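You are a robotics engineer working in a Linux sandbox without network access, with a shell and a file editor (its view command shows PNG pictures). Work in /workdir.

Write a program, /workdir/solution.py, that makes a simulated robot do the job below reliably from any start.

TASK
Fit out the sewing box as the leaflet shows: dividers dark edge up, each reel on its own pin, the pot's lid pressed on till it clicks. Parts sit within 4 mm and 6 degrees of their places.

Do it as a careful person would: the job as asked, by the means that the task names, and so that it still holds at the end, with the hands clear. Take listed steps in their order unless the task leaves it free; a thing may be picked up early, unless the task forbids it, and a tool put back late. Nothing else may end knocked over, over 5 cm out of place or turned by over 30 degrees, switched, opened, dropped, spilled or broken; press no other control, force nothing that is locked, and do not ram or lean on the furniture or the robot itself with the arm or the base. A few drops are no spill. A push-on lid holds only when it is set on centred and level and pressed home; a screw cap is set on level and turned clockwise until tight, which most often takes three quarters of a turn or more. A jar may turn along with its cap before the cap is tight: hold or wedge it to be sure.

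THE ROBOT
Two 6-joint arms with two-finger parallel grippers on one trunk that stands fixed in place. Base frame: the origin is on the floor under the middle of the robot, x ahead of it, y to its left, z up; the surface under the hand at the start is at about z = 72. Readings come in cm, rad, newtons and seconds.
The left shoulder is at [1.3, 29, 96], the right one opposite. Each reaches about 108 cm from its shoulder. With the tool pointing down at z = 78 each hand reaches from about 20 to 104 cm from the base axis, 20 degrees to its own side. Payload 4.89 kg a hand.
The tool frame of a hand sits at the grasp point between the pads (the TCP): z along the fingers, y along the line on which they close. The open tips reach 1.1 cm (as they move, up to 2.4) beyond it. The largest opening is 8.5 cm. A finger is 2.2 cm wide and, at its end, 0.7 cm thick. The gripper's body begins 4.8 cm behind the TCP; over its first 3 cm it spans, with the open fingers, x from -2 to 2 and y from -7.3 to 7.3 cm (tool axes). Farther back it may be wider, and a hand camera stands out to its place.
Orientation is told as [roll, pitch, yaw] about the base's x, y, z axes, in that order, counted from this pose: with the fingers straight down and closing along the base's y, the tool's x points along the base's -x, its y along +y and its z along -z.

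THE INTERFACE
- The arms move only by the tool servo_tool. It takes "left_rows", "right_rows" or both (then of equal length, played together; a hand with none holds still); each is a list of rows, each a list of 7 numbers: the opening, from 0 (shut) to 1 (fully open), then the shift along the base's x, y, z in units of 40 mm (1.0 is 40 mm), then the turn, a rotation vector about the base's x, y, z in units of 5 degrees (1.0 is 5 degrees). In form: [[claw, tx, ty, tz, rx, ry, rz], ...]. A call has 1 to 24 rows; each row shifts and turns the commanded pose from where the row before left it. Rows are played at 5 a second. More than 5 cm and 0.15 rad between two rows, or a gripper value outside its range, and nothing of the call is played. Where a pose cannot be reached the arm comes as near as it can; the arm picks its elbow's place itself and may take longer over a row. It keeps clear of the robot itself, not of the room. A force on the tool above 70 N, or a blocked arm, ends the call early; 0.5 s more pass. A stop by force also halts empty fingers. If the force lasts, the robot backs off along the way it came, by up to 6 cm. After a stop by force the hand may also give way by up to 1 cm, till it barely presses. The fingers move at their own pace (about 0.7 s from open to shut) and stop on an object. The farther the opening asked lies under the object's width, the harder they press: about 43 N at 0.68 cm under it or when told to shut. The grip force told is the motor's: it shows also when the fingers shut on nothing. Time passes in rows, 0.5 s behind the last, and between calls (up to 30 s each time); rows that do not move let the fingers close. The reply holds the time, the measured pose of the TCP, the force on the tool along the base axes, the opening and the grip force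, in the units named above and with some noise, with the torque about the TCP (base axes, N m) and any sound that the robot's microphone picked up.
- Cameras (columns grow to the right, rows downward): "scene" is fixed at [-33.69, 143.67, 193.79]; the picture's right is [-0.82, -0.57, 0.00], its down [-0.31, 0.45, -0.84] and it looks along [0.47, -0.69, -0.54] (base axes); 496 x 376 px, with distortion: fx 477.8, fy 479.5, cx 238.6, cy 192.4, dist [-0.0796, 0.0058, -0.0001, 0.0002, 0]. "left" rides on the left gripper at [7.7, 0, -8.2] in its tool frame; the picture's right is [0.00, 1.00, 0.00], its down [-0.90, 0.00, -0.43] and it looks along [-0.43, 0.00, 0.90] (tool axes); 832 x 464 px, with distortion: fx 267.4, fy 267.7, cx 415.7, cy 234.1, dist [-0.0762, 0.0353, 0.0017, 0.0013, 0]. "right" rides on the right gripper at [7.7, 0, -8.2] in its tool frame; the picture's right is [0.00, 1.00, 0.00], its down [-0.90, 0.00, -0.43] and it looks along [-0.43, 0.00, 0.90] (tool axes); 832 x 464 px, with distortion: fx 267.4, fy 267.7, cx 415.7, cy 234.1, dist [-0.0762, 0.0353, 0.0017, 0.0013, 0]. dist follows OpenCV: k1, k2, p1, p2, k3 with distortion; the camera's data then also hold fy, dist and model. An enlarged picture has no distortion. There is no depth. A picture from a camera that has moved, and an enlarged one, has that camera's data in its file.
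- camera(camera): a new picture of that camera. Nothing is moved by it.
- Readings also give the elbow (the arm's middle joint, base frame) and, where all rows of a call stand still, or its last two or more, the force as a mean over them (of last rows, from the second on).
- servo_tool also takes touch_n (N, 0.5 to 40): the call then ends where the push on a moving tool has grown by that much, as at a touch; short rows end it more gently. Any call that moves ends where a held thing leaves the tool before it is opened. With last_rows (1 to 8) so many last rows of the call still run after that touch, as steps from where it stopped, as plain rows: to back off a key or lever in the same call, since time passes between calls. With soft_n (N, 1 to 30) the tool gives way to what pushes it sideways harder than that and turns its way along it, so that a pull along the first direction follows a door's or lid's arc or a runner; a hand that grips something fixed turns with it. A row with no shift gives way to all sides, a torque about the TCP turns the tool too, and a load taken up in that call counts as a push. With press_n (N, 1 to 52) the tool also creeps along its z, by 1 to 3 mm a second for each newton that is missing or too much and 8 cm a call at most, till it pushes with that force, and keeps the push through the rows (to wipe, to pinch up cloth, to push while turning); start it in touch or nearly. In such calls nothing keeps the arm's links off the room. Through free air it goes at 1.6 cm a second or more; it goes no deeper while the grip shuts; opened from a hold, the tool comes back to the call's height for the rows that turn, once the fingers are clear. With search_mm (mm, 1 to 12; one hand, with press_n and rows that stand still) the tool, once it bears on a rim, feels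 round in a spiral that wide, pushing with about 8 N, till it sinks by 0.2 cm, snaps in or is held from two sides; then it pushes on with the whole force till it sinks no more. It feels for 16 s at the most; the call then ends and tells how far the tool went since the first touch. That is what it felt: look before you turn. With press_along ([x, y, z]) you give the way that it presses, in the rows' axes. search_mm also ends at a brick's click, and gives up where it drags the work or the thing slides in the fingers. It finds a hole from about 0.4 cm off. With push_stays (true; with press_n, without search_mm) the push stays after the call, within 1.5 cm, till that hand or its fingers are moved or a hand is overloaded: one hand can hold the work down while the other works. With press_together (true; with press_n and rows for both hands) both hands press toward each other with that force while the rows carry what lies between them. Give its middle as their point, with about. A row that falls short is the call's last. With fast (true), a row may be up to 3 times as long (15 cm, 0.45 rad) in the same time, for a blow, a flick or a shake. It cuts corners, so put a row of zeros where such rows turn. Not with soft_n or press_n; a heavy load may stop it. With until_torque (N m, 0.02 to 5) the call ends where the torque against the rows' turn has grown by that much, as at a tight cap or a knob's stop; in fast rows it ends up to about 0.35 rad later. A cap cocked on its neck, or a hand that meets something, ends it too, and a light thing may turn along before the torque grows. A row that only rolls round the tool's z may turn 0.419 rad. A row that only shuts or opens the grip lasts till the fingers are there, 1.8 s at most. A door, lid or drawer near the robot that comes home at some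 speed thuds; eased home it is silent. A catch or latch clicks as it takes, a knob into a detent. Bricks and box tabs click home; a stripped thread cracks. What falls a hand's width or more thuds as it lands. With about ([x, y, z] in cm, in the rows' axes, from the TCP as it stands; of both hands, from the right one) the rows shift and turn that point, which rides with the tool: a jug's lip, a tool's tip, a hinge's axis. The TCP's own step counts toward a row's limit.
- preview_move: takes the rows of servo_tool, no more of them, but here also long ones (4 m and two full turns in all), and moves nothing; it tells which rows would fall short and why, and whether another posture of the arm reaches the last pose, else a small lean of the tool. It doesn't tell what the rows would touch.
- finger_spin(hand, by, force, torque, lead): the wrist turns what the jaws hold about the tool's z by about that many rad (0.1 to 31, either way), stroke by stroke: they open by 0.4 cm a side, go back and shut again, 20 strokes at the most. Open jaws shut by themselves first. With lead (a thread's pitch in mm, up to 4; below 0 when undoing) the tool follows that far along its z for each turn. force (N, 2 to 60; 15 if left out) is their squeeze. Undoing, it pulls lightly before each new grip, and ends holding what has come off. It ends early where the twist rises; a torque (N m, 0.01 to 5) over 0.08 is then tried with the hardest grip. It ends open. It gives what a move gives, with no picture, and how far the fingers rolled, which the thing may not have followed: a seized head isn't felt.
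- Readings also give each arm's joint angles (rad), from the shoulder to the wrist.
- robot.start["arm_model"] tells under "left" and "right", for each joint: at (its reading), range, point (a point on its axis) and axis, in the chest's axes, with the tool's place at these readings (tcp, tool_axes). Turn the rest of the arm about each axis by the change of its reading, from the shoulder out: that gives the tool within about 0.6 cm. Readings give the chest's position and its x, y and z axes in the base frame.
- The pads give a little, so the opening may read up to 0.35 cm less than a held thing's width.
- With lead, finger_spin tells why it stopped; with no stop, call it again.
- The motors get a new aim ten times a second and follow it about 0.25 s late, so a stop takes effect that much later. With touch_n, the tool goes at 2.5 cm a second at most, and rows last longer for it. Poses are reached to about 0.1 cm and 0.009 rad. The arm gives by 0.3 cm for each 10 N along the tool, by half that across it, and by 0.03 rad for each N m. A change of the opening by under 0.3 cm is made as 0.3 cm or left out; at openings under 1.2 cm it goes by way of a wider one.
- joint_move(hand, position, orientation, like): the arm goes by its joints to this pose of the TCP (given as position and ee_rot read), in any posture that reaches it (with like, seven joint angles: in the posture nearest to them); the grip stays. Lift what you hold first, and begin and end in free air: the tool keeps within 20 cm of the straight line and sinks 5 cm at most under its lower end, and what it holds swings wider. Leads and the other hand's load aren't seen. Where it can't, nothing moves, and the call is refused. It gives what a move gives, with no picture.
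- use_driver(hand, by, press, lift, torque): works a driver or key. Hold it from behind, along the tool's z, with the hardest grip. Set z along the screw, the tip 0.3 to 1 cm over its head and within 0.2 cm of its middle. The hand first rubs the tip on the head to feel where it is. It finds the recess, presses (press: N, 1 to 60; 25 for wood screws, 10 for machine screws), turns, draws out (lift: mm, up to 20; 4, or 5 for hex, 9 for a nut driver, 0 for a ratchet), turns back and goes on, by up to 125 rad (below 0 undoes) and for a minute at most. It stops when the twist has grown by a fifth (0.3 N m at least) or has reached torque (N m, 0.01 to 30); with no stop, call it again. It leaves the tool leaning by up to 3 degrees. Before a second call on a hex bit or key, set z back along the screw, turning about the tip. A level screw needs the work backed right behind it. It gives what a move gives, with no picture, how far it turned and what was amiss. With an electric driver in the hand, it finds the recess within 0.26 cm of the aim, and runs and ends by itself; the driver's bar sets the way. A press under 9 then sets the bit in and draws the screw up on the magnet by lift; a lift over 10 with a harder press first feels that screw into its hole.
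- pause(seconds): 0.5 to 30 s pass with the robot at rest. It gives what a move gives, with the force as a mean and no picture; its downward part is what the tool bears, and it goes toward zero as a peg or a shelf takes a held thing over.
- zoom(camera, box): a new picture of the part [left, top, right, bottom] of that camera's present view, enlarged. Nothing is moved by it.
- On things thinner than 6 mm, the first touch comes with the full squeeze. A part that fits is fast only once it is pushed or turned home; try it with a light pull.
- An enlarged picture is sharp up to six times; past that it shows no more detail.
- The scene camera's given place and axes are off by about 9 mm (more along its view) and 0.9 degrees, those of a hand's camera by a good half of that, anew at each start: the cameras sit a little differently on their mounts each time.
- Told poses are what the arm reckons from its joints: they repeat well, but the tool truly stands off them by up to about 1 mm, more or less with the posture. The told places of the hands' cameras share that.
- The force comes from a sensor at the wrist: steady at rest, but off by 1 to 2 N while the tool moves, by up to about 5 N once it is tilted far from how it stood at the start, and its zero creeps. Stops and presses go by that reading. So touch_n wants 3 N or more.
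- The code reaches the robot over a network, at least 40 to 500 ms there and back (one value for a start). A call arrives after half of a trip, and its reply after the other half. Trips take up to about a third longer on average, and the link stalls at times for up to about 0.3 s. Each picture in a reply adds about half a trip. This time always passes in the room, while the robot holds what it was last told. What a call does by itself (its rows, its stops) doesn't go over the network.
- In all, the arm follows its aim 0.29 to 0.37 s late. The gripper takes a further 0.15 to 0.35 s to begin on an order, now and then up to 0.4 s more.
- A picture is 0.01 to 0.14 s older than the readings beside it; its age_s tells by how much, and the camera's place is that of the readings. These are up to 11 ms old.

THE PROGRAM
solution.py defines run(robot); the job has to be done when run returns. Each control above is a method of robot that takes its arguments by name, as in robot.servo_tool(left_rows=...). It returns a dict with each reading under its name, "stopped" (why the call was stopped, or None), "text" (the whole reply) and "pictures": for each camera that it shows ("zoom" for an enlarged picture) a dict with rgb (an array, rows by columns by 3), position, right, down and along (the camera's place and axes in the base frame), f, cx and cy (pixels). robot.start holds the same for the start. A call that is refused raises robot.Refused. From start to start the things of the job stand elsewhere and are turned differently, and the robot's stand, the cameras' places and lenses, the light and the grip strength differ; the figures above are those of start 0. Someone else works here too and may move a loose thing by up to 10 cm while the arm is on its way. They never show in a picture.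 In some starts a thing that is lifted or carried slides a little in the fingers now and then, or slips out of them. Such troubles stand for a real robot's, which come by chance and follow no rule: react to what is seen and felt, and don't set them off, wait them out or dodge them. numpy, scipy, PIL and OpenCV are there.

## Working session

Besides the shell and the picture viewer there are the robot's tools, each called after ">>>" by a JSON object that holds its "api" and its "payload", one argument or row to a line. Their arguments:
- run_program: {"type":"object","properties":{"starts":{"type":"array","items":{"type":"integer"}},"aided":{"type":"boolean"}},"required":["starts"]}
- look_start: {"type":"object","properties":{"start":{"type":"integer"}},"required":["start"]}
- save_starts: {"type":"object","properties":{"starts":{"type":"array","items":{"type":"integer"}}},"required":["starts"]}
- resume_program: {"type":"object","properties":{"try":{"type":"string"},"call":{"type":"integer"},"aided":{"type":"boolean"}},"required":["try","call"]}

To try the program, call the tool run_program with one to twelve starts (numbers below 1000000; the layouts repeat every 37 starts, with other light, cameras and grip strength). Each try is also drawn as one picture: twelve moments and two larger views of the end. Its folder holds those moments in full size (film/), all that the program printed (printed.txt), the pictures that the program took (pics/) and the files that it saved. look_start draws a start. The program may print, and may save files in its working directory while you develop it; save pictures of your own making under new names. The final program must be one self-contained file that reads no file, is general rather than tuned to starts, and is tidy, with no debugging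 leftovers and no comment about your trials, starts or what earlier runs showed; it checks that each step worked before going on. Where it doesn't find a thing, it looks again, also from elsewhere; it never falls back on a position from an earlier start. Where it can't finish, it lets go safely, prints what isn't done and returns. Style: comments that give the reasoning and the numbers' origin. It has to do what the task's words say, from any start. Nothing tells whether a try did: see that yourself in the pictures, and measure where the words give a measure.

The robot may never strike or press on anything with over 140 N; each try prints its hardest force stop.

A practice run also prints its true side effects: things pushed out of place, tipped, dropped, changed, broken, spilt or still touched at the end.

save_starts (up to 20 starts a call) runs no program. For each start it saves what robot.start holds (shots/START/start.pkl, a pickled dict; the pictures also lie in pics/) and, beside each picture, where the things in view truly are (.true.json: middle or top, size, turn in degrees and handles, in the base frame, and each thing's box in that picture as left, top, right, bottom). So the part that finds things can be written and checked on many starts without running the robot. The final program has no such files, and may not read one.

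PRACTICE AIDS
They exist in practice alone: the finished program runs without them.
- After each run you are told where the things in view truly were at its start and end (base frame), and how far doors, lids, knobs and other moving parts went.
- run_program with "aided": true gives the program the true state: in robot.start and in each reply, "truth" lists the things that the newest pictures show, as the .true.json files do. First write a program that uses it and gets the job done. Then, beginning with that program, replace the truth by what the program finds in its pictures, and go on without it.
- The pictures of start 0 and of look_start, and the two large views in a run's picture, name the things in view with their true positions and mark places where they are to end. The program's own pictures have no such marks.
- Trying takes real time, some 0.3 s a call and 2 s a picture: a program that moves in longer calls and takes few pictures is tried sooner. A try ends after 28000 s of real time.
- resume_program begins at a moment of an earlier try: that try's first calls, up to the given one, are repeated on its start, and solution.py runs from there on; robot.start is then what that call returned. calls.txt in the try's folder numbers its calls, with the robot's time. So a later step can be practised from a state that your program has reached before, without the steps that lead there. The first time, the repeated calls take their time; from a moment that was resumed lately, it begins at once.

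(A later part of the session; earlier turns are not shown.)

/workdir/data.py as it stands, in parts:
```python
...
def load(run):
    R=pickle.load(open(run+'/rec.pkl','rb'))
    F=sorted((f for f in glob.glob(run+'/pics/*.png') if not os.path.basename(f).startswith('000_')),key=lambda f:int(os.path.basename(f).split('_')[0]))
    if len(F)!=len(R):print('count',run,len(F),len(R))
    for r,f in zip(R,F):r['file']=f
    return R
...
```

```bash
cd /workdir && ls -la . src runs && for f in src/a_geo.py src/b_shapes.py src/c_models.py src/d_view.py; do echo "=== $f"; cat $f; done
```

```text
.:
total 72
drwxr-xr-x  7 agent agent  4096 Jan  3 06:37 .
drwxr-xr-x 22 root  root   4096 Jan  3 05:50 ..
-rw-r--r--  1 agent agent  2334 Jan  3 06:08 ba0.py
-rw-r--r--  1 agent agent  1804 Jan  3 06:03 base.py
-rw-r--r--  1 agent agent  3085 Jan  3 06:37 cal.pkl
-rw-r--r--  1 agent agent   418 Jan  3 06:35 data.py
-rw-r--r--  1 agent agent  3166 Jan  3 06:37 dev.py
-rw-r--r--  1 agent agent   677 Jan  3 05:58 lay.py
-rw-r--r--  1 agent agent   389 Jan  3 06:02 mont.py
drwxr-xr-x  2 agent agent  4096 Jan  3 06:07 pics
drwxr-xr-x 13 agent agent  4096 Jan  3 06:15 runs
drwxr-xr-x 39 agent agent  4096 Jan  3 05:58 shots
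-rw-r--r--  1 agent agent 11199 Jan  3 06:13 solution.py
drwxr-xr-x  2 agent agent  4096 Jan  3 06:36 src
drwxr-xr-x  3 agent agent  4096 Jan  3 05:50 start0
-rw-r--r--  1 agent agent   520 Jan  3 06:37 t.py

runs:
total 52
drwxr-xr-x 13 agent agent 4096 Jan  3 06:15 .
drwxr-xr-x  7 agent agent 4096 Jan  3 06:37 ..
drwxr-xr-x  4 agent agent 4096 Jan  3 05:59 003_start0
drwxr-xr-x  4 agent agent 4096 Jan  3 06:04 004_start0
drwxr-xr-x  4 agent agent 4096 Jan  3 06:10 005_start0
drwxr-xr-x  4 agent agent 4096 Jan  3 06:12 006_start0
drwxr-xr-x  4 agent agent 4096 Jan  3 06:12 006_start1
drwxr-xr-x  4 agent agent 4096 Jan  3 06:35 007_start1
drwxr-xr-x  4 agent agent 4096 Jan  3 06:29 007_start2
drwxr-xr-x  4 agent agent 4096 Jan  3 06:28 007_start24
drwxr-xr-x  4 agent agent 4096 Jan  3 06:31 007_start36
drwxr-xr-x  4 agent agent 4096 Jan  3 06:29 007_start4
drwxr-xr-x  4 agent agent 4096 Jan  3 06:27 007_start8

src:
total 44
drwxr-xr-x 2 agent agent 4096 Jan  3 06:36 .
drwxr-xr-x 7 agent agent 4096 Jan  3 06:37 ..
-rw-r--r-- 1 agent agent 1280 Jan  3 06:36 a_geo.py
-rw-r--r-- 1 agent agent 5651 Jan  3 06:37 b_shapes.py
-rw-r--r-- 1 agent agent 2092 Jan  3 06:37 c_models.py
-rw-r--r-- 1 agent agent 7654 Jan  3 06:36 d_view.py
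-rw-r--r-- 1 agent agent 6002 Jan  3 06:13 proto.py
-rw-r--r-- 1 agent agent 3935 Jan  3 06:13 proto_hand.py
=== src/a_geo.py
import itertools

import cv2
import numpy as np
from scipy.optimize import least_squares
from scipy.spatial.transform import Rotation

UP = np.array([0.0, 0.0, 1.0])
rad = np.radians


def pose(shift=(0, 0, 0), turn=(0, 0, 0)):
    """A 4x4 pose from a shift and a rotation vector."""
    T = np.eye(4)
    T[:3, :3] = cv2.Rodrigues(np.asarray(turn, float))[0]
    T[:3, 3] = shift
    return T


def inverse(T):
    return np.linalg.inv(T)


def apply(T, points):
    return np.asarray(points, float) @ T[:3, :3].T + T[:3, 3]


def shifted(T, shift):
    return pose(shift) @ T


def at_height(T, z):
    return shifted(T, UP * (z - T[2, 3]))


def turn_between(A, B):
    """The rotation vector, in base axes, that turns pose A into pose B."""
    return Rotation.from_matrix(B[:3, :3] @ A[:3, :3].T).as_rotvec()


def yaw_of(T):
    return np.arctan2(T[1, 0], T[0, 0])


def wrap(angle, period=2 * np.pi):
    return (angle + period / 2) % period - period / 2


def norm(v):
    return np.linalg.norm(v, axis=-1)


def tool_pose(point, heading, lean=0.0):
    """Fingers down, the camera facing `heading`, the tips swung that way by `lean`."""
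    return pose(point, UP * heading) @ pose(turn=(0, np.pi - lean, 0))


def heading_of(T):
    return np.arctan2(-T[0, 1], T[1, 1])
=== src/b_shapes.py


# --------------------------------------------------------------------------- shapes

class Solid:
    """A convex piece of a thing: its bounding planes and samples along its edges.

    A row of `edges` is: point (3), tangent (3), the normals of the two faces that meet
    there (3 + 3; zero on the flank of a round piece), the rounding radius, a weight and
    whether the edge shows as a crease too, and not only in outline.
    """

    def __init__(self, planes, edges, corners, clear=False):
        self.planes = np.array(planes, float)
        self.edges = np.array(edges, float).reshape(-1, 15)
        self.corners = np.array(corners, float)
        self.clear = clear

    def depth(self, points):
        """How far points lie inside; negative outside."""
        return (self.planes[:, 3] - points @ self.planes[:, :3].T).min(axis=-1)

    def hides(self, eye, points):
        """Whether the sight line to each point passes through (a 0.3 mm graze does not count)."""
        room = self.planes[:, 3] - 0.03 - self.planes[:, :3] @ eye
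        rate = (points - eye) @ self.planes[:, :3].T + 1e-12
        t = room / rate
        return np.where(rate < 0, t, 0).max(axis=1, initial=0) < np.where(rate > 0, t, 1).min(axis=1, initial=1)


def along(low, high, step=0.35):
    """Evenly spread samples that keep off the two ends."""
    n = max(2, int(round(abs(high - low) / step)))
    return low + (np.arange(n) + 0.5) / n * (high - low)


def block(xs, ys, zs, weight=1.0, bevel=0.0, creases=False, step=0.35):
    limits = np.sort([xs, ys, zs], axis=1).astype(float)
    axes = np.eye(3)
    faces = [(k, sign * axes[k], limits[k, end]) for k in range(3) for end, sign in enumerate((-1, 1))]
    edges = []
    for (i, n1, a), (j, n2, b) in itertools.combinations(faces, 2):
        if i != j and weight:
            k = 3 - i - j
            corner = a * axes[i] + b * axes[j] - bevel * (n1 + n2)
            edges += [[*(corner + s * axes[k]), *np.cross(n1, n2), *n1, *n2, bevel, weight, creases]
                      for s in along(*limits[k], step)]
    return Solid([[*n, n[k] * a] for k, n, a in faces], edges, list(itertools.product(*limits)))


def round_piece(radii, zs, at=(0, 0), weight=1.0, rims=(1, 1), bevel=0.0, creases=False, clear=False):
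    """A cylinder, or with two radii a cone's stump, along z. `rims` weighs its two circles."""
    radii = np.broadcast_to(radii, 2).astype(float)
    ends = np.array([[*at, z] for z in zs], float)
    slope = (radii[0] - radii[1]) / (zs[1] - zs[0])
    spokes = [np.array([np.cos(a), np.sin(a), 0]) for a in along(0, 2 * np.pi, min(0.6, 0.3 / radii.max()))]
    sides = [(s + slope * UP) / np.hypot(1, slope) for s in spokes]
    inscribed = np.cos(np.pi / len(spokes))
    planes = [[*n, n @ (ends[0] + radii[0] * inscribed * s)] for s, n in zip(spokes, sides)]
    planes += [[0, 0, -1, -zs[0]], [0, 0, 1, zs[1]]]
    edges = [[*(end + r * s - bevel * (n + cap)), *np.cross(UP, s), *n, *cap, bevel, w, creases]
             for end, r, cap, w in zip(ends, radii, (-UP, UP), rims) if w for s, n in zip(spokes, sides)]
    edges += [[*at, z, *(way * UP), *np.zeros(6), np.interp(z, zs, radii), weight, 0]
              for z in along(*zs) for way in (-1, 1) if weight]
    return Solid(planes, edges, [end + r * s for end, r in zip(ends, radii) for s in spokes], clear)


class Shape:
    """A rigid thing made of solids, with its origin in the middle of its foot."""

    def __init__(self, *solids):
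        self.solids = solids
        self.corners = np.vstack([s.corners for s in solids])
        self.middle = (self.corners.min(axis=0) + self.corners.max(axis=0)) / 2
        self.radius = norm(self.corners - self.middle).max()
        self.edges = np.vstack([s.edges for s in solids])
        # Where a face runs on flush into the next solid, no edge is seen.
        n1, n2 = self.edges[:, 6:9], self.edges[:, 9:12]
        sharp = self.edges[:, :3] + self.edges[:, 12:13] * (n1 + n2)
        self.flush = [(self.depth(sharp + 0.1 * b - 0.03 * a) > 0) & (self.depth(sharp + 0.1 * b + 0.03 * a) < 0)
                      for a, b in ((n1, n2), (n2, n1))]

    def depth(self, points):
        return np.max([s.depth(points) for s in self.solids], axis=0)

    def hides(self, T, eye, points):
        back = inverse(T)
        eye, points = apply(back, eye), apply(back, points)
        rays = (points - eye) / norm(points - eye)[:, None]
        near = np.flatnonzero(norm(np.cross(rays, self.middle - eye)) < self.radius)
        hidden = np.zeros(len(points), bool)
        for solid in self.solids:
            if len(near) and not solid.clear:
                hidden[near] |= solid.hides(eye, points[near])
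        return hidden

    def outline(self, T, eye):
        """Points, tangents, weights and numbers of the edge samples that face the eye."""
        e = self.edges
        ray = apply(inverse(T), eye) - e[:, :3]
        n1, n2, radius = e[:, 6:9], e[:, 9:12], e[:, 12]
        front1, front2 = (ray * n1).sum(axis=1) > 0, (ray * n2).sum(axis=1) > 0
        flank = ~n1.any(axis=1)
        seen = flank | (front1 != front2) | (front1 & (e[:, 14] > 0))
        seen &= ~(front1 & self.flush[0] | front2 & self.flush[1])
        side = np.cross(ray, e[:, 3:6])
        reach = np.sqrt(np.maximum(norm(side) ** 2 - radius ** 2, 1e-9))
        seen &= reach > 0.15 * norm(ray)  # an edge seen end-on has no direction
        side *= np.where((side * (n1 + n2)).sum(axis=1) < 0, -1, 1)[:, None]
        points = e[:, :3] + side * (radius / reach)[:, None]
        return apply(T, points[seen]), e[seen, 3:6] @ T[:3, :3].T, e[seen, 13], np.flatnonzero(seen)
=== src/c_models.py


FLOOR, RIM, PIN_TOP, PEG_TOP = 1.0, 3.8, 4.4, 5.4
PITCH_X, PITCH_Y = 7.0, 5.4


def box_shape():
    solids = [block((-11.2, 11.2), (-8.8, 8.8), (0, FLOOR), weight=0)]
    for s in (-1, 1):
        solids += [block((-11.3, 11.3), (s * 8.25, s * 8.85), (0.6, RIM), 0.5, 0.08, step=0.5),
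                   block((s * 10.65, s * 11.3), (-8.25, 8.25), (0.6, RIM), 0.5, 0.08, step=0.5),
                   block((s * 2.3, s * 3.1), (-7.4, -3.4), (FLOOR, 1.7), 0.5, 0.05, step=0.5)]
        solids += [block(xs, (s * 7.85, s * 8.25), (FLOOR, RIM), 0.5, 0.04, step=0.5)
                   for xs in ((-10.65, -3.82), (-3.18, 3.18), (3.82, 10.65))]
        solids += [block((s * 10.25, s * 10.65), ys, (FLOOR, RIM), 0.5, 0.04, step=0.5)
                   for ys in ((-7.85, -3.02), (-2.38, 2.38), (3.02, 7.85))]
    solids += [round_piece(0.3, (FLOOR, PIN_TOP), (x * PITCH_X, y * PITCH_Y), rims=(0, 1), bevel=0.2)
               for x in (-1, 0, 1) for y in (0, 1)]
    solids += [round_piece(0.6, (FLOOR, PEG_TOP), (PITCH_X, -PITCH_Y), rims=(0, 1), bevel=0.2)]
    return Shape(*solids)


BOX = box_shape()


def tip_reach(opening):
    return np.interp(opening, [0, 1.7, 2.9, 4.25, 5.1, 6.45, 8.52], [2.42, 2.44, 2.38, 2.23, 2.08, 1.8, 1.09])


def gripper_shape(opening, margin=0.0):
    """Pads, their holders, the linkage and the body, in the tool frame."""
    y, tip, m = opening / 2, tip_reach(opening), margin
    solids = [block((-3.2, 3.2), (-7.3, 7.3), (-7, -5.5), weight=0)]
    for s in (-1, 1):
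        solids += [block((-1.1 - m, 1.1 + m), (s * (y - m / 3), s * (y + 0.7 + m)), (tip - 3.8, tip + m), weight=0),
                   block((-0.8 - m, 0.8 + m), (s * y, s * (y + 1.4 + m)), (tip - 3.8, tip - 0.2 + m), weight=0),
                   block((-1.4 - m, 1.4 + m), (s * (y - m / 3), s * (y + 2.1 + m)), (-6, tip - 3.3 + m), weight=0)]
        solids += [block((-2 - m, 2 + m), (s * min(y, 1.2 + k), s * (min(y + out, 7.3) + m)), (-6, tip - back + m), weight=0)
                   for k, out, back in ((4, 3.8, 4.0), (3, 5.0, 5.0), (1.5, 7.3, 6.0))]
    return Shape(*solids)
=== src/d_view.py


# --------------------------------------------------------------------------- pictures

def told_camera(picture):
    T = np.eye(4)
    T[:3] = np.array([picture[k] for k in ("right", "down", "along", "position")]).T
    return T


class View:
    """One enlarged (so undistorted) picture, with the camera's corrected pose."""

    def __init__(self, picture, correction, tool, opening):
        self.image = cv2.GaussianBlur(picture["rgb"].astype(np.float32), (0, 0), 0.9)
        self.size = np.array(self.image.shape[1::-1])
        self.focal, self.centre = picture["f"], np.array([picture["cx"], picture["cy"]])
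        self.told = told_camera(picture)
        self.camera = self.told @ correction
        self.tool = tool
        self.gripper = gripper_shape(opening, margin=0.15)

    @property
    def eye(self):
        return self.camera[:3, 3]

    def local(self, points):
        return (points - self.eye) @ self.camera[:3, :3]

    def project(self, points):
        q = self.local(points)
        return self.focal * q[..., :2] / np.maximum(q[..., 2:], 0.1) + self.centre

    def shows(self, points, things=()):
        """Whether points are in the picture and hidden neither by the gripper nor by `things`."""
        pixels = self.project(points)
        seen = ((pixels > 4) & (pixels < self.size - 5)).all(axis=1)
        for shape, T in [(self.gripper, self.tool), *things]:
            seen[seen] = ~shape.hides(T, self.eye, points[seen])
        return seen

    def sample(self, pixels, image=None):
        image = self.image if image is None else image
        return cv2.remap(image, pixels.astype(np.float32), None, cv2.INTER_LINEAR, borderMode=cv2.BORDER_REPLICATE)

    def edges_of(self, shape, T, others):
        """The edge samples in sight: points, directions in the picture, weights."""
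        points, tangents, weights, index = shape.outline(T, self.eye)
        seen = self.shows(points, [(shape, T), *others])
        points = points[seen]
        ways = self.project(points + 0.01 * tangents[seen]) - self.project(points)
        return points, ways / norm(ways)[:, None], weights[seen], index[seen]

    def match(self, shape, T, others, reach):
        """Finds the picture's edge within `reach` cm of each sample.

        Returns the samples, the normals of the planes through the eye and the edges found,
        the samples' distances from these planes (cm; infinite without an edge) and weights.
        """
        points, ways, weights, index = self.edges_of(shape, T, others)
        if not len(points):
            return points, points, weights, weights, index
        pixels, across = self.project(points), ways[:, ::-1] * [1, -1]
        span = np.maximum(reach * self.focal / self.local(points)[:, 2], 2.0)
        n = int(min(span.max(), 60)) + 3
        lines = pixels[:, None] + np.arange(-n, n + 1)[:, None] * across[:, None]
        colours = sum(self.sample(lines + k * ways[:, None]) for k in (-2, 0, 2)) / 3
        slope = norm(colours[:, 2:] - colours[:, :-2])
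        left, mid, right = slope[:, :-2], slope[:, 1:-1], slope[:, 2:]
        contrast = mid / (colours[:, 2:-2].mean(axis=2) + 60)
        offsets = np.arange(2 - n, n - 1) / span[:, None]
        peaks = (mid >= left) & (mid > right) & (abs(offsets) <= 1) & (contrast > 0.035)
        merit = peaks * np.sqrt(np.minimum(contrast, 0.5)) * np.exp(-1.5 * offsets ** 2)
        best = np.arange(len(points)), merit.argmax(axis=1)
        fraction = (left[best] - right[best]) / np.minimum(2 * (left[best] + right[best]) - 4 * mid[best], -1e-6)
        found = pixels + (best[1] + 2 - n + np.clip(fraction, -1, 1))[:, None] * across
        normals = np.c_[across, ((self.centre - found) * across).sum(axis=1) / self.focal] @ self.camera[:3, :3].T
        normals /= norm(normals)[:, None]
        misses = np.where(merit[best] > 0, ((points - self.eye) * normals).sum(axis=1), np.inf)
        return points, normals, misses, weights, index


def fit(views, shape, start, slack, others=(), reaches=(0.3, 0.2, 0.12, 0.08, 0.08), mount_slack=None):
    """Moves a shape till its edges lie on those in the pictures (robust Gauss-Newton).

    `slack` is how far it may plausibly be from `start`: shifts and turns in its own axes.
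    With `mount_slack` the camera's seat on the hand is fitted too, and the views are updated.
    Returns the pose and the share of the expected edges that were found in place.
    """
    spread = np.r_[slack, np.full(6, 1e-6) if mount_slack is None else mount_slack]
    cameras = [view.camera for view in views]
    pivot = pose(shape.middle)
    state, T, share = np.zeros(12), start, 0.0
    for reach in reaches:
        rows = []
        for view in views:
            points, normals, misses, weights, _ = view.match(shape, T, others, reach)
            own, cam = normals @ T[:3, :3], normals @ view.camera[:3, :3]
            # An edge is located to half a pixel, and the shapes are true to 0.15 mm.
            noise = np.hypot(0.015, 0.5 * view.local(points)[:, 2] / view.focal)
            rows.append(np.c_[own, np.cross(apply(inverse(T @ pivot), points), own),
                              -cam, -np.cross(view.local(points), cam), misses, weights, noise])
        rows = np.vstack(rows)
        expected = rows[:, 13].sum()
        rows = rows[np.isfinite(rows[:, 12])]
        if len(rows) < 8:
            return T, 0.0
        J, misses, weights, noise = rows[:, :12], rows[:, 12], rows[:, 13], rows[:, 14]
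        step = np.zeros(12)
        for scale in (reach, reach / 2, reach / 4, reach / 4):
            w = weights / (4 * noise ** 2) / (1 + ((misses + J @ step) / np.maximum(scale, 1.5 * noise)) ** 2) ** 2
            step = -np.linalg.solve(J.T @ (J * w[:, None]) + np.diag(spread ** -2.0),
                                    J.T @ (w * misses) + state / spread ** 2)
        share = weights[abs(misses + J @ step) < 2 * noise].sum() / expected
        state += step
        T = start @ pivot @ pose(state[:3], state[3:6]) @ inverse(pivot)
        for view, camera in zip(views, cameras):
            view.camera = camera @ pose(state[6:9], state[9:])
    return T, share


def slide(view, shape, starts, shifts, others=()):
    """Tries each start pose at each of the shifts; returns the pose with most edge under its outline."""
    best, best_score = starts[0], 0.0
    blur = max(0.8, 0.07 * view.focal / max(view.local(apply(best, shape.middle))[2], 5))
    soft = cv2.GaussianBlur(view.image, (0, 0), blur)
    scale = np.hypot(blur, 1.2) / (soft.mean(axis=2, keepdims=True) + 60)
    slopes = [np.gradient(soft, axis=k) * scale.astype(np.float32) for k in (1, 0)]
    for T in starts:
        points, ways, weights, _ = view.edges_of(shape, T, others)
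        if len(points) < 12:
            continue
        some = slice(None, None, 1 + len(points) // 300 * 2)
        points, ways, weights = points[some], ways[some].astype(np.float32), weights[some]
        pixels = view.project(points + shifts[:, None])
        across = norm(view.sample(pixels, slopes[0]) * ways[:, 1:] - view.sample(pixels, slopes[1]) * ways[:, :1])
        scores = (across / (across + 0.08)) @ weights / (weights.sum() + 5)
        if scores.max() > best_score:
            best, best_score = shifted(T, shifts[scores.argmax()]), scores.max()
    return best, best_score


def grid(reach, step, axes=np.eye(3)[:2]):
    """Shifts along the given axes, up to `reach` either way."""
    ranges = [np.arange(-int(r / step), int(r / step) + 1) * step for r in np.broadcast_to(reach, len(axes))]
    return np.stack(np.meshgrid(*ranges), axis=-1).reshape(-1, len(axes)) @ np.asarray(axes)
```

```bash
cd /workdir && for f in src/proto_hand.py src/proto.py dev.py data.py mont.py t.py; do echo "=== $f"; cat $f; done
```

```text
=== src/proto_hand.py

import pickle
FULL=8.52
MOUNT=np.array([[0,-.9033,-.4291,7.7],[1,0,0,0],[0,-.4291,.9033,-8.2],[0,0,0,1]])
def tip_reach(w): return np.interp(w,[0,1.7,2.9,4.25,5.1,6.45,8.52],[2.42,2.44,2.38,2.23,2.08,1.8,1.09])
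class Hand:
    def __init__(s,robot,name):
        s.robot,s.name=robot,name
        m=robot.start['arm_model'][name];P=np.array(m['point']);A=np.array(m['axis'])
        flat=lambda v:norm(v-A[1]*(v@A[1]))
        s.base=P[0]+robot.start['chest position']
        s.span=flat(P[3]-P[1])+flat(P[4]-P[3]);s.side=(P[5]-P[0])@A[1]
        s.knuckle=abs((P[6]-P[5])@A[5]);s.length=abs((np.array(m['tcp'])-P[5])@A[6])
        s.asked=FULL;s.read(robot.start)
    def read(s,r):
        n=s.name;s.reply=r
        s.T=pose(r[n+'_position']);s.T[:3,:3]=Rotation.from_euler('xyz',r[n+'_ee_rot']).as_matrix()@np.diag([-1,1,-1])
        s.opening=r[n+'_opening'];s.force=np.array(r[n+'_wrist_force'])
        return r
    def plane(s,T):
        w=T[:3,3]-s.length*T[:3,2]-s.base
        return np.arctan2(w[1],w[0])-np.arcsin(np.clip(s.side/norm(w[:2]),-1,1)),w
    def stretch(s,T):
        a,w=s.plane(T);n=np.array([-np.sin(a),np.cos(a),0])
        k=np.cross(T[:3,2],n)
        return norm(w-s.side*n-s.knuckle*k/norm(k))
    def reaches(s,T): return 16<s.stretch(T)<s.span-1.5
    def play(s,steps,**k):
        rows=[[float(np.clip(s.asked/FULL,0,1)),*map(float,np.asarray(d)/4),*map(float,np.degrees(r)/5)] for d,r in steps]
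        for i in range(0,len(rows),24):
            r=s.read(s.robot.servo_tool(**{s.name+'_rows':rows[i:i+24]},**k))
            extra=[l for l in r['text'].split('\n') if not l.startswith(('left_','right_','chest','time','left joints','right joints'))]
            if extra:print('   ',r['time'],extra)
            if r['stopped']:break
        return r
    def go(s,*goals,pace=3.5):
        steps=[];A=s.T
        for B in goals:
            ha,hb=[s.plane(T)[0]+wrap(heading_of(T)-s.plane(T)[0]) for T in(A,B)]
            a=pose(turn=-UP*ha)@A;tilt=turn_between(a,pose(turn=-UP*hb)@B)
            d=B[:3,3]-A[:3,3]
            n=int(max(norm(d)/pace,np.hypot(hb-ha,norm(tilt))/.12))+1
            W=[pose(turn=UP*(ha+(hb-ha)*t))@pose(turn=tilt*t)@a for t in np.linspace(0,1,n+1)]
            steps+=[(d/n,turn_between(W[i],W[i+1])) for i in range(n)];A=B
        r=s.play(steps+[(np.zeros(3),np.zeros(3))])
        if norm(s.T[:3,3]-B[:3,3])>.4:print('   SHORT',s.T[:3,3],B[:3,3],s.stretch(B))
        return r
    def settle(s,G,tol=.035):
        for i in range(8):
            d=G[:3,3]-s.T[:3,3];r=turn_between(s.T,G)
            if norm(d[:2])<tol and abs(d[2])<.08 and abs(r).max()<.006:break
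            s.play([(.7*d,.6*r*(abs(r)>.004))])
        print('    settle',i,np.round(d,2),np.round(r,3))
    def shift(s,d,pace,**k):
        n=int(np.ceil(norm(d)/pace));return s.play([(np.asarray(d)/n,np.zeros(3))]*n,**k)
    def jaws(s,w):
        s.asked=w;return s.play([(np.zeros(3),np.zeros(3))]*2)
def view_pose(P,heading,lean,dist,off=rad(14)):
    T=tool_pose((0,0,0),heading,lean)
    q=apply(T@MOUNT,dist*np.array([0,-np.sin(off),np.cos(off)]))
    return shifted(T,P-q)
REC=[]
def snap(h,tag,pts=None):
    if pts is None:r=h.robot.camera(camera=h.name);p=r['pictures'][h.name];box=None
    else:
        c=h.robot.start['pictures'][h.name];q=apply(inverse(h.T@MOUNT),pts);uv=q[:,:2]/q[:,2:]*c['f']+[c['cx'],c['cy']]
        lo,hi=uv.min(0),uv.max(0);sz=np.array([832,464.]);half=sz/2*np.clip(((hi-lo)/sz).max(),1/6,1)
        m=np.clip((lo+hi)/2,half,sz-half);box=[int(x) for x in(*(m-half),*(m+half))]
        r=h.robot.zoom(camera=h.name,box=box);p=r['pictures']['zoom']
    REC.append(dict(tag=tag,hand=h.name,T=h.T,opening=h.opening,box=box,truth=r.get('truth'),keys=list(r),pic={k:v for k,v in p.items() if k!='rgb'}))
    pickle.dump(REC,open('rec.pkl','wb'))
    return r
def cube(c,r):return np.array(c)+np.array([[i,j,k] for i in(-1,1) for j in(-1,1) for k in(-1,1)])*r
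=== src/proto.py
def tp(t):return pose([*t['centre'][:2],t['foot_top_z'][0]],UP*rad(t['yaw']))
# name, u,v,z seat, yaw, height,width,low,entry z, heading in part frame
JOBS=[('long divider',0,2.7,1,0,2.8,.5,1.1,3.8,0),('long divider',0,-2.7,1,0,2.8,.5,1.1,3.8,0),
('short divider',3.5,0,1,90,2.8,.5,1.1,3.8,0),('short divider',-3.5,0,1,90,2.8,.5,1.1,3.8,0)]
JOBS+=[(c+' cotton reel',u,v,1,0,4.4,2.9,2.4,4.4,90) for c,u,v in(('red',-7,5.4),('orange',0,5.4),('yellow',7,5.4),('green',-7,0),('blue',0,0),('purple',7,0))]
JOBS+=[('pincushion block',-7,-5.4,1,0,4.0,6.2,2.95,3.8,90),('button pot',0,-5.4,1,0,4.2,4.3,2.95,3.8,90),('brass thimble',7,-5.4,3.3,0,2.2,1.7,.5,5.4,90),('button pot lid',0,-5.4,4.3,0,1.1,4.9,.2,5.2,90)]
def run(robot):
    H=[Hand(robot,n) for n in('left','right')]
    print([(h.base,h.span,h.side,h.knuckle,h.length) for h in H])
    park=lambda h:h.go(at_height(h.T,max(h.T[2,3],100)),tool_pose((46,np.sign(h.base[1])*50,108),0))
    for h in H:h.go(at_height(h.T,108))
    TR=list(robot.start['truth'])
    for h in H:
        park(h);TR+=snap(h,'survey')['truth']
    B=tp([t for t in TR if t['name']=='sewing box'][-1]);fw=yaw_of(B)+np.pi/2
    use=[h for h in H if norm(B[:2,3]-h.base[:2])<93]
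    for h in use[::-1]:
        for hd,ln,ds in((0,0,24),(0,25,22),(60,15,25),(90,0,26),(0,-15,24),(0,15,34),(-60,15,25),(-90,0,26),(-30,30,22)):
            T=view_pose(apply(B,(0,0,2.5)),fw+rad(hd),rad(ln),ds)
            if not h.reaches(T):continue
            h.go(T);r=snap(h,'cal');snap(h,'calz',apply(B,cube((0,0,2),(12,9.5,2))))
        if h is not use[0]:park(h)
    last=use[0]
    for name,u,v,z,yaw,ht,w,low,entry,hd in JOBS:
        h=use[0] if 'divider' in name else use[-1]
        if h is not last:park(last)
        if name in('red cotton reel',) or (v==2.7):
            P=apply(B,(-27 if 'div' in name else 27,2,1));T=view_pose(P,fw,0,28)
            if not h.reaches(T):T=view_pose(P,fw,rad(-10),28)
            h.asked=FULL;h.go(at_height(h.T,max(h.T[2,3],90)),T);TR=snap(h,'tray')['truth'];snap(h,'trayz',cube(P,(12,12,1)))
        last=h
        def find(TR,near=None):
            c=[t for t in TR if t['name']==name and abs(apply(inverse(B),t['centre'])[0])>12]
            if near is not None:c.sort(key=lambda t:norm(np.array(t['centre'][:2])-near[:2,3]))
            return c[0] if c else None
        t=find(TR)
        if t is None:print('missing',name);continue
        X=tp(t);seat=B@pose((u,v,z),UP*rad(yaw))
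        for ln in(0,5,10,15,20,25):
            l=rad(ln);tz=low+1.1*np.sin(l);mid=(tz+ht)/2
            G=tool_pose((0,0,mid),rad(hd),l)@pose((0,0,(mid-tz)/np.cos(l)-tip_reach(w)))
            if all(h.reaches(shifted(Y@G,UP*dz)) for Y in(X,seat) for dz in(0,8)):break
        print(name,h.name,'lean',ln,'t',h.reply['time'],round(h.stretch(X@G),1),round(h.stretch(seat@G),1))
        h.asked=FULL if 'div' not in name else 5
        h.go(at_height(h.T,max(h.T[2,3],84)),at_height(X@G,84))
        t=find(snap(h,'pre '+name)['truth'],X) or t
        if norm(tp(t)[:3,3]-X[:3,3])>.15:print('  MOVED',X[:3,3],t)
        X=tp(t)
        if t['tilt']>10:continue
        sz=np.array(t['size'])/2+.8
        snap(h,'prez '+name,apply(X,cube((0,0,ht/2),sz)))
        h.asked=w+1.3;h.go(at_height(X@G,83));h.go(shifted(X@G,UP*(ht-low+.4)));h.settle(shifted(X@G,UP*(ht-low+.4)),.06)
        h.shift(UP*((X@G)[2,3]-h.T[2,3]),.4,touch_n=6)
        r=h.jaws(w-.45);print('  grip',h.opening,r[h.name+'_gripper_force'],h.force)
        I=inverse(h.T)@X;I[1,3]=0
        up=8-.5
        h.shift(UP*2,.7)
        r=h.go(shifted(h.T,UP*(up-2)),shifted(seat@inverse(I),UP*(8-z)),pace=2.5)
        r2=snap(h,'held '+name);snap(h,'heldz '+name,apply(h.T@I,cube((0,0,ht/2),sz)))
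        for t in r2['truth']:
            if t['name']=='sewing box':
                if norm(tp(t)[:3,3]-B[:3,3])>.15:print('  BOX MOVED',t)
                B=tp(t)
        seat=B@pose((u,v,z),UP*rad(yaw))
        c=apply(h.T@I,(0,0,sz[2]-.8));tt=sorted([t for t in r2['truth'] if t['name']==name],key=lambda t:norm(t['centre']-c))
        print('  held',h.opening,tt and (np.round(tt[0]['centre']-c,2),tt[0]['tilt']))
        if r['stopped'] or h.opening<w-.4:
            print('  LOST',tt[:1]);continue
        T=shifted(seat@inverse(I),UP*(entry-z+.4));h.go(T,pace=2);h.settle(T)
        snap(h,'over '+name);snap(h,'overz '+name,apply(h.T@I,cube((0,0,ht/2),sz)))
        h.shift(-UP*.9,.1,touch_n=4)
        if not h.reply['stopped']:h.shift(-UP*(entry-z-.2),.2,touch_n=5)
        print('  down: above seat',np.round(apply(inverse(seat),(h.T@I)[:3,3]),2),h.force)
        if (h.T@I)[2,3]-seat[2,3]>.3 and 'lid' not in name:
            h.play([(np.zeros(3),np.zeros(3))]*5,press_n=10,search_mm=3,press_along=[0,0,-1])
            print('  search: above seat',np.round(apply(inverse(seat),(h.T@I)[:3,3]),2),h.force)
            if (h.T@I)[2,3]-seat[2,3]>.3:
                h.shift(-UP*((h.T@I)[2,3]-seat[2,3]+.5),.2,touch_n=10)
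                print('  down: above seat',np.round(apply(inverse(seat),(h.T@I)[:3,3]),2),h.force)
        h.jaws(w+.6);h.shift(UP*5,1.5)
        if 'lid' in name:
            snap(h,'lidon',apply(seat,cube((0,0,0),4)))
            h.jaws(1.5);h.go(tool_pose(apply(seat,(0,0,5)),fw));h.shift(-UP*2,.1,touch_n=4);print('  lid top',h.T[2,3]-2.44-72)
            for f in(10,20,30,40,50):
                r=h.play([(np.zeros(3),np.zeros(3))]*5,press_n=f);print('  press',f,h.T[2,3]-2.44-72,h.force)
                if 'click' in r['text']:print(r.keys());break
            h.shift(UP*2,1);h.shift(-UP*2.4,.1,touch_n=4);print('  lid top',h.T[2,3]-2.44-72)
            h.shift(UP*5,1.5)
        h.jaws(FULL)
        r=snap(h,'after '+name)
        tt=sorted([t for t in r['truth'] if t['name']==name],key=lambda t:norm(t['centre']-seat[:3,3]))
        if tt:print('  result',np.round(apply(inverse(B),tp(tt[0])[:3,3]),2),tt[0]['tilt'],tt[0]['yaw'])
    h.go(view_pose(apply(B,(0,0,2.5)),fw,rad(5),24));snap(h,'end');snap(h,'endz',apply(B,cube((0,0,2),(12,9.5,2))))
=== dev.py
import glob
for f in sorted(glob.glob('/workdir/src/[a-k]_*.py')):exec(compile(open(f).read(),f,'exec'))
from data import *
import time,sys
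np.set_printoptions(precision=3,suppress=True,linewidth=170)
def mkview(r,corr=np.eye(4)):
    p=dict(r['pic']);p['rgb']=rgb(r)
    if 'dist' in p:
        K=np.array([[p['f'],0,p['cx']],[0,p['fy'],p['cy']],[0,0,1]]);K2=K.copy();K2[1,1]=p['f']
        p['rgb']=cv2.undistort(p['rgb'],K,np.array(p['dist']),None,K2)
    v=View(p,corr,r['T'],r['opening']);v.raw=p['rgb'];v.rec=r;return v
def tp(t):return pose([*t['centre'][:2],t['foot_top_z'][0]],UP*rad(t['yaw']))
def truth(r,name):return [tp(t) for t in r['truth'] if t['name']==name]
def draw(v,things,others=(),k=1,crop=None):
    im=cv2.resize(v.raw,None,fx=k,fy=k,interpolation=cv2.INTER_CUBIC);allp=[]
    for i,(sh,T) in enumerate(things):
        P,n,m,w=v.match(sh,T,list(others)+[t for j,t in enumerate(things) if j!=i],.08)[:4]
        for p,e in zip(v.project(P),m):
            q=((p+.5)*k-.5);allp.append(q)
            cv2.circle(im,tuple(int(x) for x in np.round(q*8)),8,(0,255,0) if abs(e)<.04 else (255,0,255),-1,cv2.LINE_AA,3)
    if crop and allp:
        a=np.array(allp);c=(a.min(0)+a.max(0))/2;s=crop/(np.ptp(a,axis=0).max()*1.3+10)
        im=cv2.warpAffine(im,np.array([[s,0,crop/2-s*c[0]],[0,s,crop/2-s*c[1]]]),(crop,crop))
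    return im[::-1,::-1].copy()
def save(ims,cols=2,name='a'):
    h=max(i.shape[0] for i in ims);w=max(i.shape[1] for i in ims)
    W=np.zeros((h*((len(ims)+cols-1)//cols),w*cols,3),np.uint8)
    for k,i in enumerate(ims):W[h*(k//cols):h*(k//cols)+i.shape[0],w*(k%cols):w*(k%cols)+i.shape[1]]=i
    cv2.imwrite(f'/workdir/pics/{name}.png',W[...,::-1])
class Dims:
    def __init__(s,sh):
        s.sh=sh;s.rows={};s.sid=np.concatenate([[i]*len(q.edges) for i,q in enumerate(sh.solids)]).astype(int);s.cnt=np.zeros((len(sh.edges),2))
    def add(s,v,T,others=(),reach=.12):
        P,N,M,W,I=v.match(s.sh,T,others,reach);N=N@T[:3,:3];P=apply(inverse(T),P)
        for p,n,m,i in zip(P,N,M,I):
            s.cnt[i]+=[1,abs(m)<.05]
            if not np.isfinite(m):continue
            e=s.sh.edges[i];so=s.sh.solids[s.sid[i]];r=np.zeros(6)
            if len(so.planes)==6:
                for q in(e[6:9],e[9:12]):
                    k=abs(q).argmax();r[2*k+(q[k]>0)]=n[k]
            else:
                c=so.corners.mean(0);rd=(p-c)*[1,1,0];rd/=norm(rd);z0,z1=so.corners[:,2].min(),so.corners[:,2].max();t=np.clip((p[2]-z0)/(z1-z0),0,1)
                r[:2]=n[:2];r[2]=(1-t)*(n@rd);r[3]=t*(n@rd)
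                if e[11]:r[4+(e[11]>0)]=n[2]
            s.rows.setdefault(s.sid[i],[]).append([*r,m])
    def show(s):
        for i,r in sorted(s.rows.items()):
            r=np.array(r);x=least_squares(lambda x:np.r_[r[:,:6]@x+r[:,6],x*.7],np.zeros(6),loss='cauchy',f_scale=.03).x
            so=s.sh.solids[i];c=so.corners;k=s.cnt[s.sid==i].sum(0)
            if len(so.planes)==6:base=np.c_[c.min(0),c.max(0)].ravel()
            else:m=c.mean(0);base=np.r_[m[:2],norm((c[0]-m)[:2]),norm((c[-1]-m)[:2]),c[0,2],c[-1,2]]
            print(i,'B' if len(so.planes)==6 else 'R',(base+x).round(2),len(r),round(k[1]/k[0],2))
=== data.py
import pickle,glob,json,numpy as np,cv2,os
def load(run):
    R=pickle.load(open(run+'/rec.pkl','rb'))
    F=sorted((f for f in glob.glob(run+'/pics/*.png') if not os.path.basename(f).startswith('000_')),key=lambda f:int(os.path.basename(f).split('_')[0]))
    if len(F)!=len(R):print('count',run,len(F),len(R))
    for r,f in zip(R,F):r['file']=f
    return R
def rgb(r):return cv2.imread(r['file'])[...,::-1].copy()
=== mont.py
import sys
from PIL import Image
# mont.py out cols rot files...
out,cols,rot=sys.argv[1],int(sys.argv[2]),int(sys.argv[3]);F=sys.argv[4:]
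I=[Image.open(f).convert('RGB').rotate(rot) for f in F]
w=max(i.width for i in I);h=max(i.height for i in I)
W=Image.new('RGB',(w*cols,h*((len(I)+cols-1)//cols)))
for k,i in enumerate(I):W.paste(i,(w*(k%cols),h*(k//cols)))
W.save('pics/'+out+'.png')
=== t.py
from dev import *
CAL=pickle.load(open('cal.pkl','rb'));D=Dims(BOX)
for (s,h),(C,B) in CAL.items():
    R=load(f'runs/007_start{s}');out=[]
    for r in R:
        if r['hand']==h and r['tag'] in('calz','cal'):
            v=mkview(r,C);T,sh=fit([v],BOX,B,[1,1,1,.03,.03,.03],reaches=(.2,.12,.08,.08))
            if r['tag']=='calz':D.add(v,T)
            out.append(np.r_[10*(apply(T,(0,0,3))-apply(B,(0,0,3))),1000*turn_between(B,T)])
    if s in(1,4):print(s,h);print(np.array(out).reshape(-1,12).round(1))
D.show()
```

```bash
cd /workdir && ls runs/007_start2 runs/007_start2/film shots/0 shots/0/pics && python -c "
from data import *
R=load('runs/007_start2')
for r in R[:40]:print(r['tag'],r['hand'],r['box'],r['file'])
print(R[0]['keys'],R[0]['pic']);print(R[3]['pic']);print(R[3]['truth'][:3])
"; python -c "import numpy,scipy,cv2,sys;print(sys.version,numpy.__version__,scipy.__version__,cv2.__version__)"
```

```text
runs/007_start2:
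calls.txt
film
film.png
pics
printed.txt
rec.pkl
solution.py

runs/007_start2/film:
00_0s.png
01_23s.png
02_62s.png
03_87s.png
04_112s.png
05_160s.png
06_216s.png
07_299s.png
08_372s.png
09_461s.png
10_632s.png
11_670s.png

shots/0:
pics
start.pkl

shots/0/pics:
000_left.json
000_left.png
000_left.true.json
000_right.json
000_right.png
000_right.true.json
000_scene.json
000_scene.png
000_scene.true.json
survey left None runs/007_start2/pics/005_left.png
survey right None runs/007_start2/pics/008_right.png
cal left None runs/007_start2/pics/010_left.png
calz left [198, 28, 632, 270] runs/007_start2/pics/011_zoom.png
cal left None runs/007_start2/pics/014_left.png
calz left [169, 0, 662, 274] runs/007_start2/pics/015_zoom.png
cal left None runs/007_start2/pics/017_left.png
calz left [43, 0, 734, 385] runs/007_start2/pics/018_zoom.png
cal left None runs/007_start2/pics/021_left.png
calz left [162, 0, 670, 283] runs/007_start2/pics/022_zoom.png
cal left None runs/007_start2/pics/025_left.png
calz left [194, 36, 630, 279] runs/007_start2/pics/026_zoom.png
cal left None runs/007_start2/pics/028_left.png
calz left [274, 73, 561, 233] runs/007_start2/pics/029_zoom.png
cal left None runs/007_start2/pics/032_left.png
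calz left [93, 0, 789, 388] runs/007_start2/pics/033_zoom.png
cal left None runs/007_start2/pics/035_left.png
calz left [162, 0, 669, 282] runs/007_start2/pics/036_zoom.png
tray left None runs/007_start2/pics/039_left.png
trayz left [76, 0, 753, 377] runs/007_start2/pics/040_zoom.png
pre long divider left None runs/007_start2/pics/043_left.png
prez long divider left [113, 22, 710, 355] runs/007_start2/pics/044_zoom.png
held long divider left None runs/007_start2/pics/056_left.png
heldz long divider left [0, 0, 832, 464] runs/007_start2/pics/057_zoom.png
over long divider left None runs/007_start2/pics/069_left.png
overz long divider left [0, 0, 832, 464] runs/007_start2/pics/070_zoom.png
after long divider left None runs/007_start2/pics/078_left.png
pre long divider left None runs/007_start2/pics/080_left.png
prez long divider left [236, 23, 832, 355] runs/007_start2/pics/081_zoom.png
held long divider left None runs/007_start2/pics/092_left.png
heldz long divider left [0, 0, 832, 464] runs/007_start2/pics/093_zoom.png
over long divider left None runs/007_start2/pics/100_left.png
overz long divider left [0, 0, 832, 464] runs/007_start2/pics/101_zoom.png
after long divider left None runs/007_start2/pics/108_left.png
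pre short divider left None runs/007_start2/pics/111_left.png
prez short divider left [188, 79, 643, 333] runs/007_start2/pics/112_zoom.png
held short divider left None runs/007_start2/pics/122_left.png
heldz short divider left [62, 52, 767, 446] runs/007_start2/pics/123_zoom.png
over short divider left None runs/007_start2/pics/127_left.png
overz short divider left [62, 52, 767, 446] runs/007_start2/pics/128_zoom.png
['stopped', 'text', 'taken', 'truth', 'pictures'] {'position': array([ 38.25,  49.87, 115.94]), 'right': array([-2.e-04,  1.e+00,  8.e-04]), 'down': array([ 9.026e-01, -1.000e-04,  4.305e-01]), 'along': array([ 4.305e-01,  8.000e-04, -9.026e-01]), 'f': 267.4, 'cx': 415.7, 'cy': 234.1, 'fy': 267.7, 'dist': array([-0.0762,  0.0353,  0.0017,  0.0013,  0.    ]), 'model': 'radial', 'age_s': 0.114}
{'position': array([40.52, 48.4 , 97.81]), 'right': array([-0.7093,  0.7049,  0.0039]), 'down': array([0.6384, 0.6401, 0.4276]), 'along': array([ 0.2989,  0.3058, -0.904 ]), 'f': 487.6, 'cx': 419.0, 'cy': 393.3, 'age_s': 0.114}
[{'name': 'sewing box', 'centre': [43.7, 51.9, 74.7], 'size': [22.6, 17.8, 5.4], 'yaw': -45.0, 'tilt': 0, 'foot_top_z': [72.0, 77.4]}, {'name': 'long divider', 'centre': [25.0, 69.5, 73.9], 'size': [21.1, 0.5, 2.8], 'yaw': -45.0, 'tilt': 0, 'foot_top_z': [72.5, 75.3]}, {'name': 'short divider', 'centre': [21.8, 66.4, 73.9], 'size': [16.3, 0.5, 2.8], 'yaw': -45.0, 'tilt': 0, 'foot_top_z': [72.5, 75.3]}]
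3.13.15 (main, Aug  5 2026, 12:25:43) [GCC 15.3.0] 2.3.5 1.16.1 4.12.0
```

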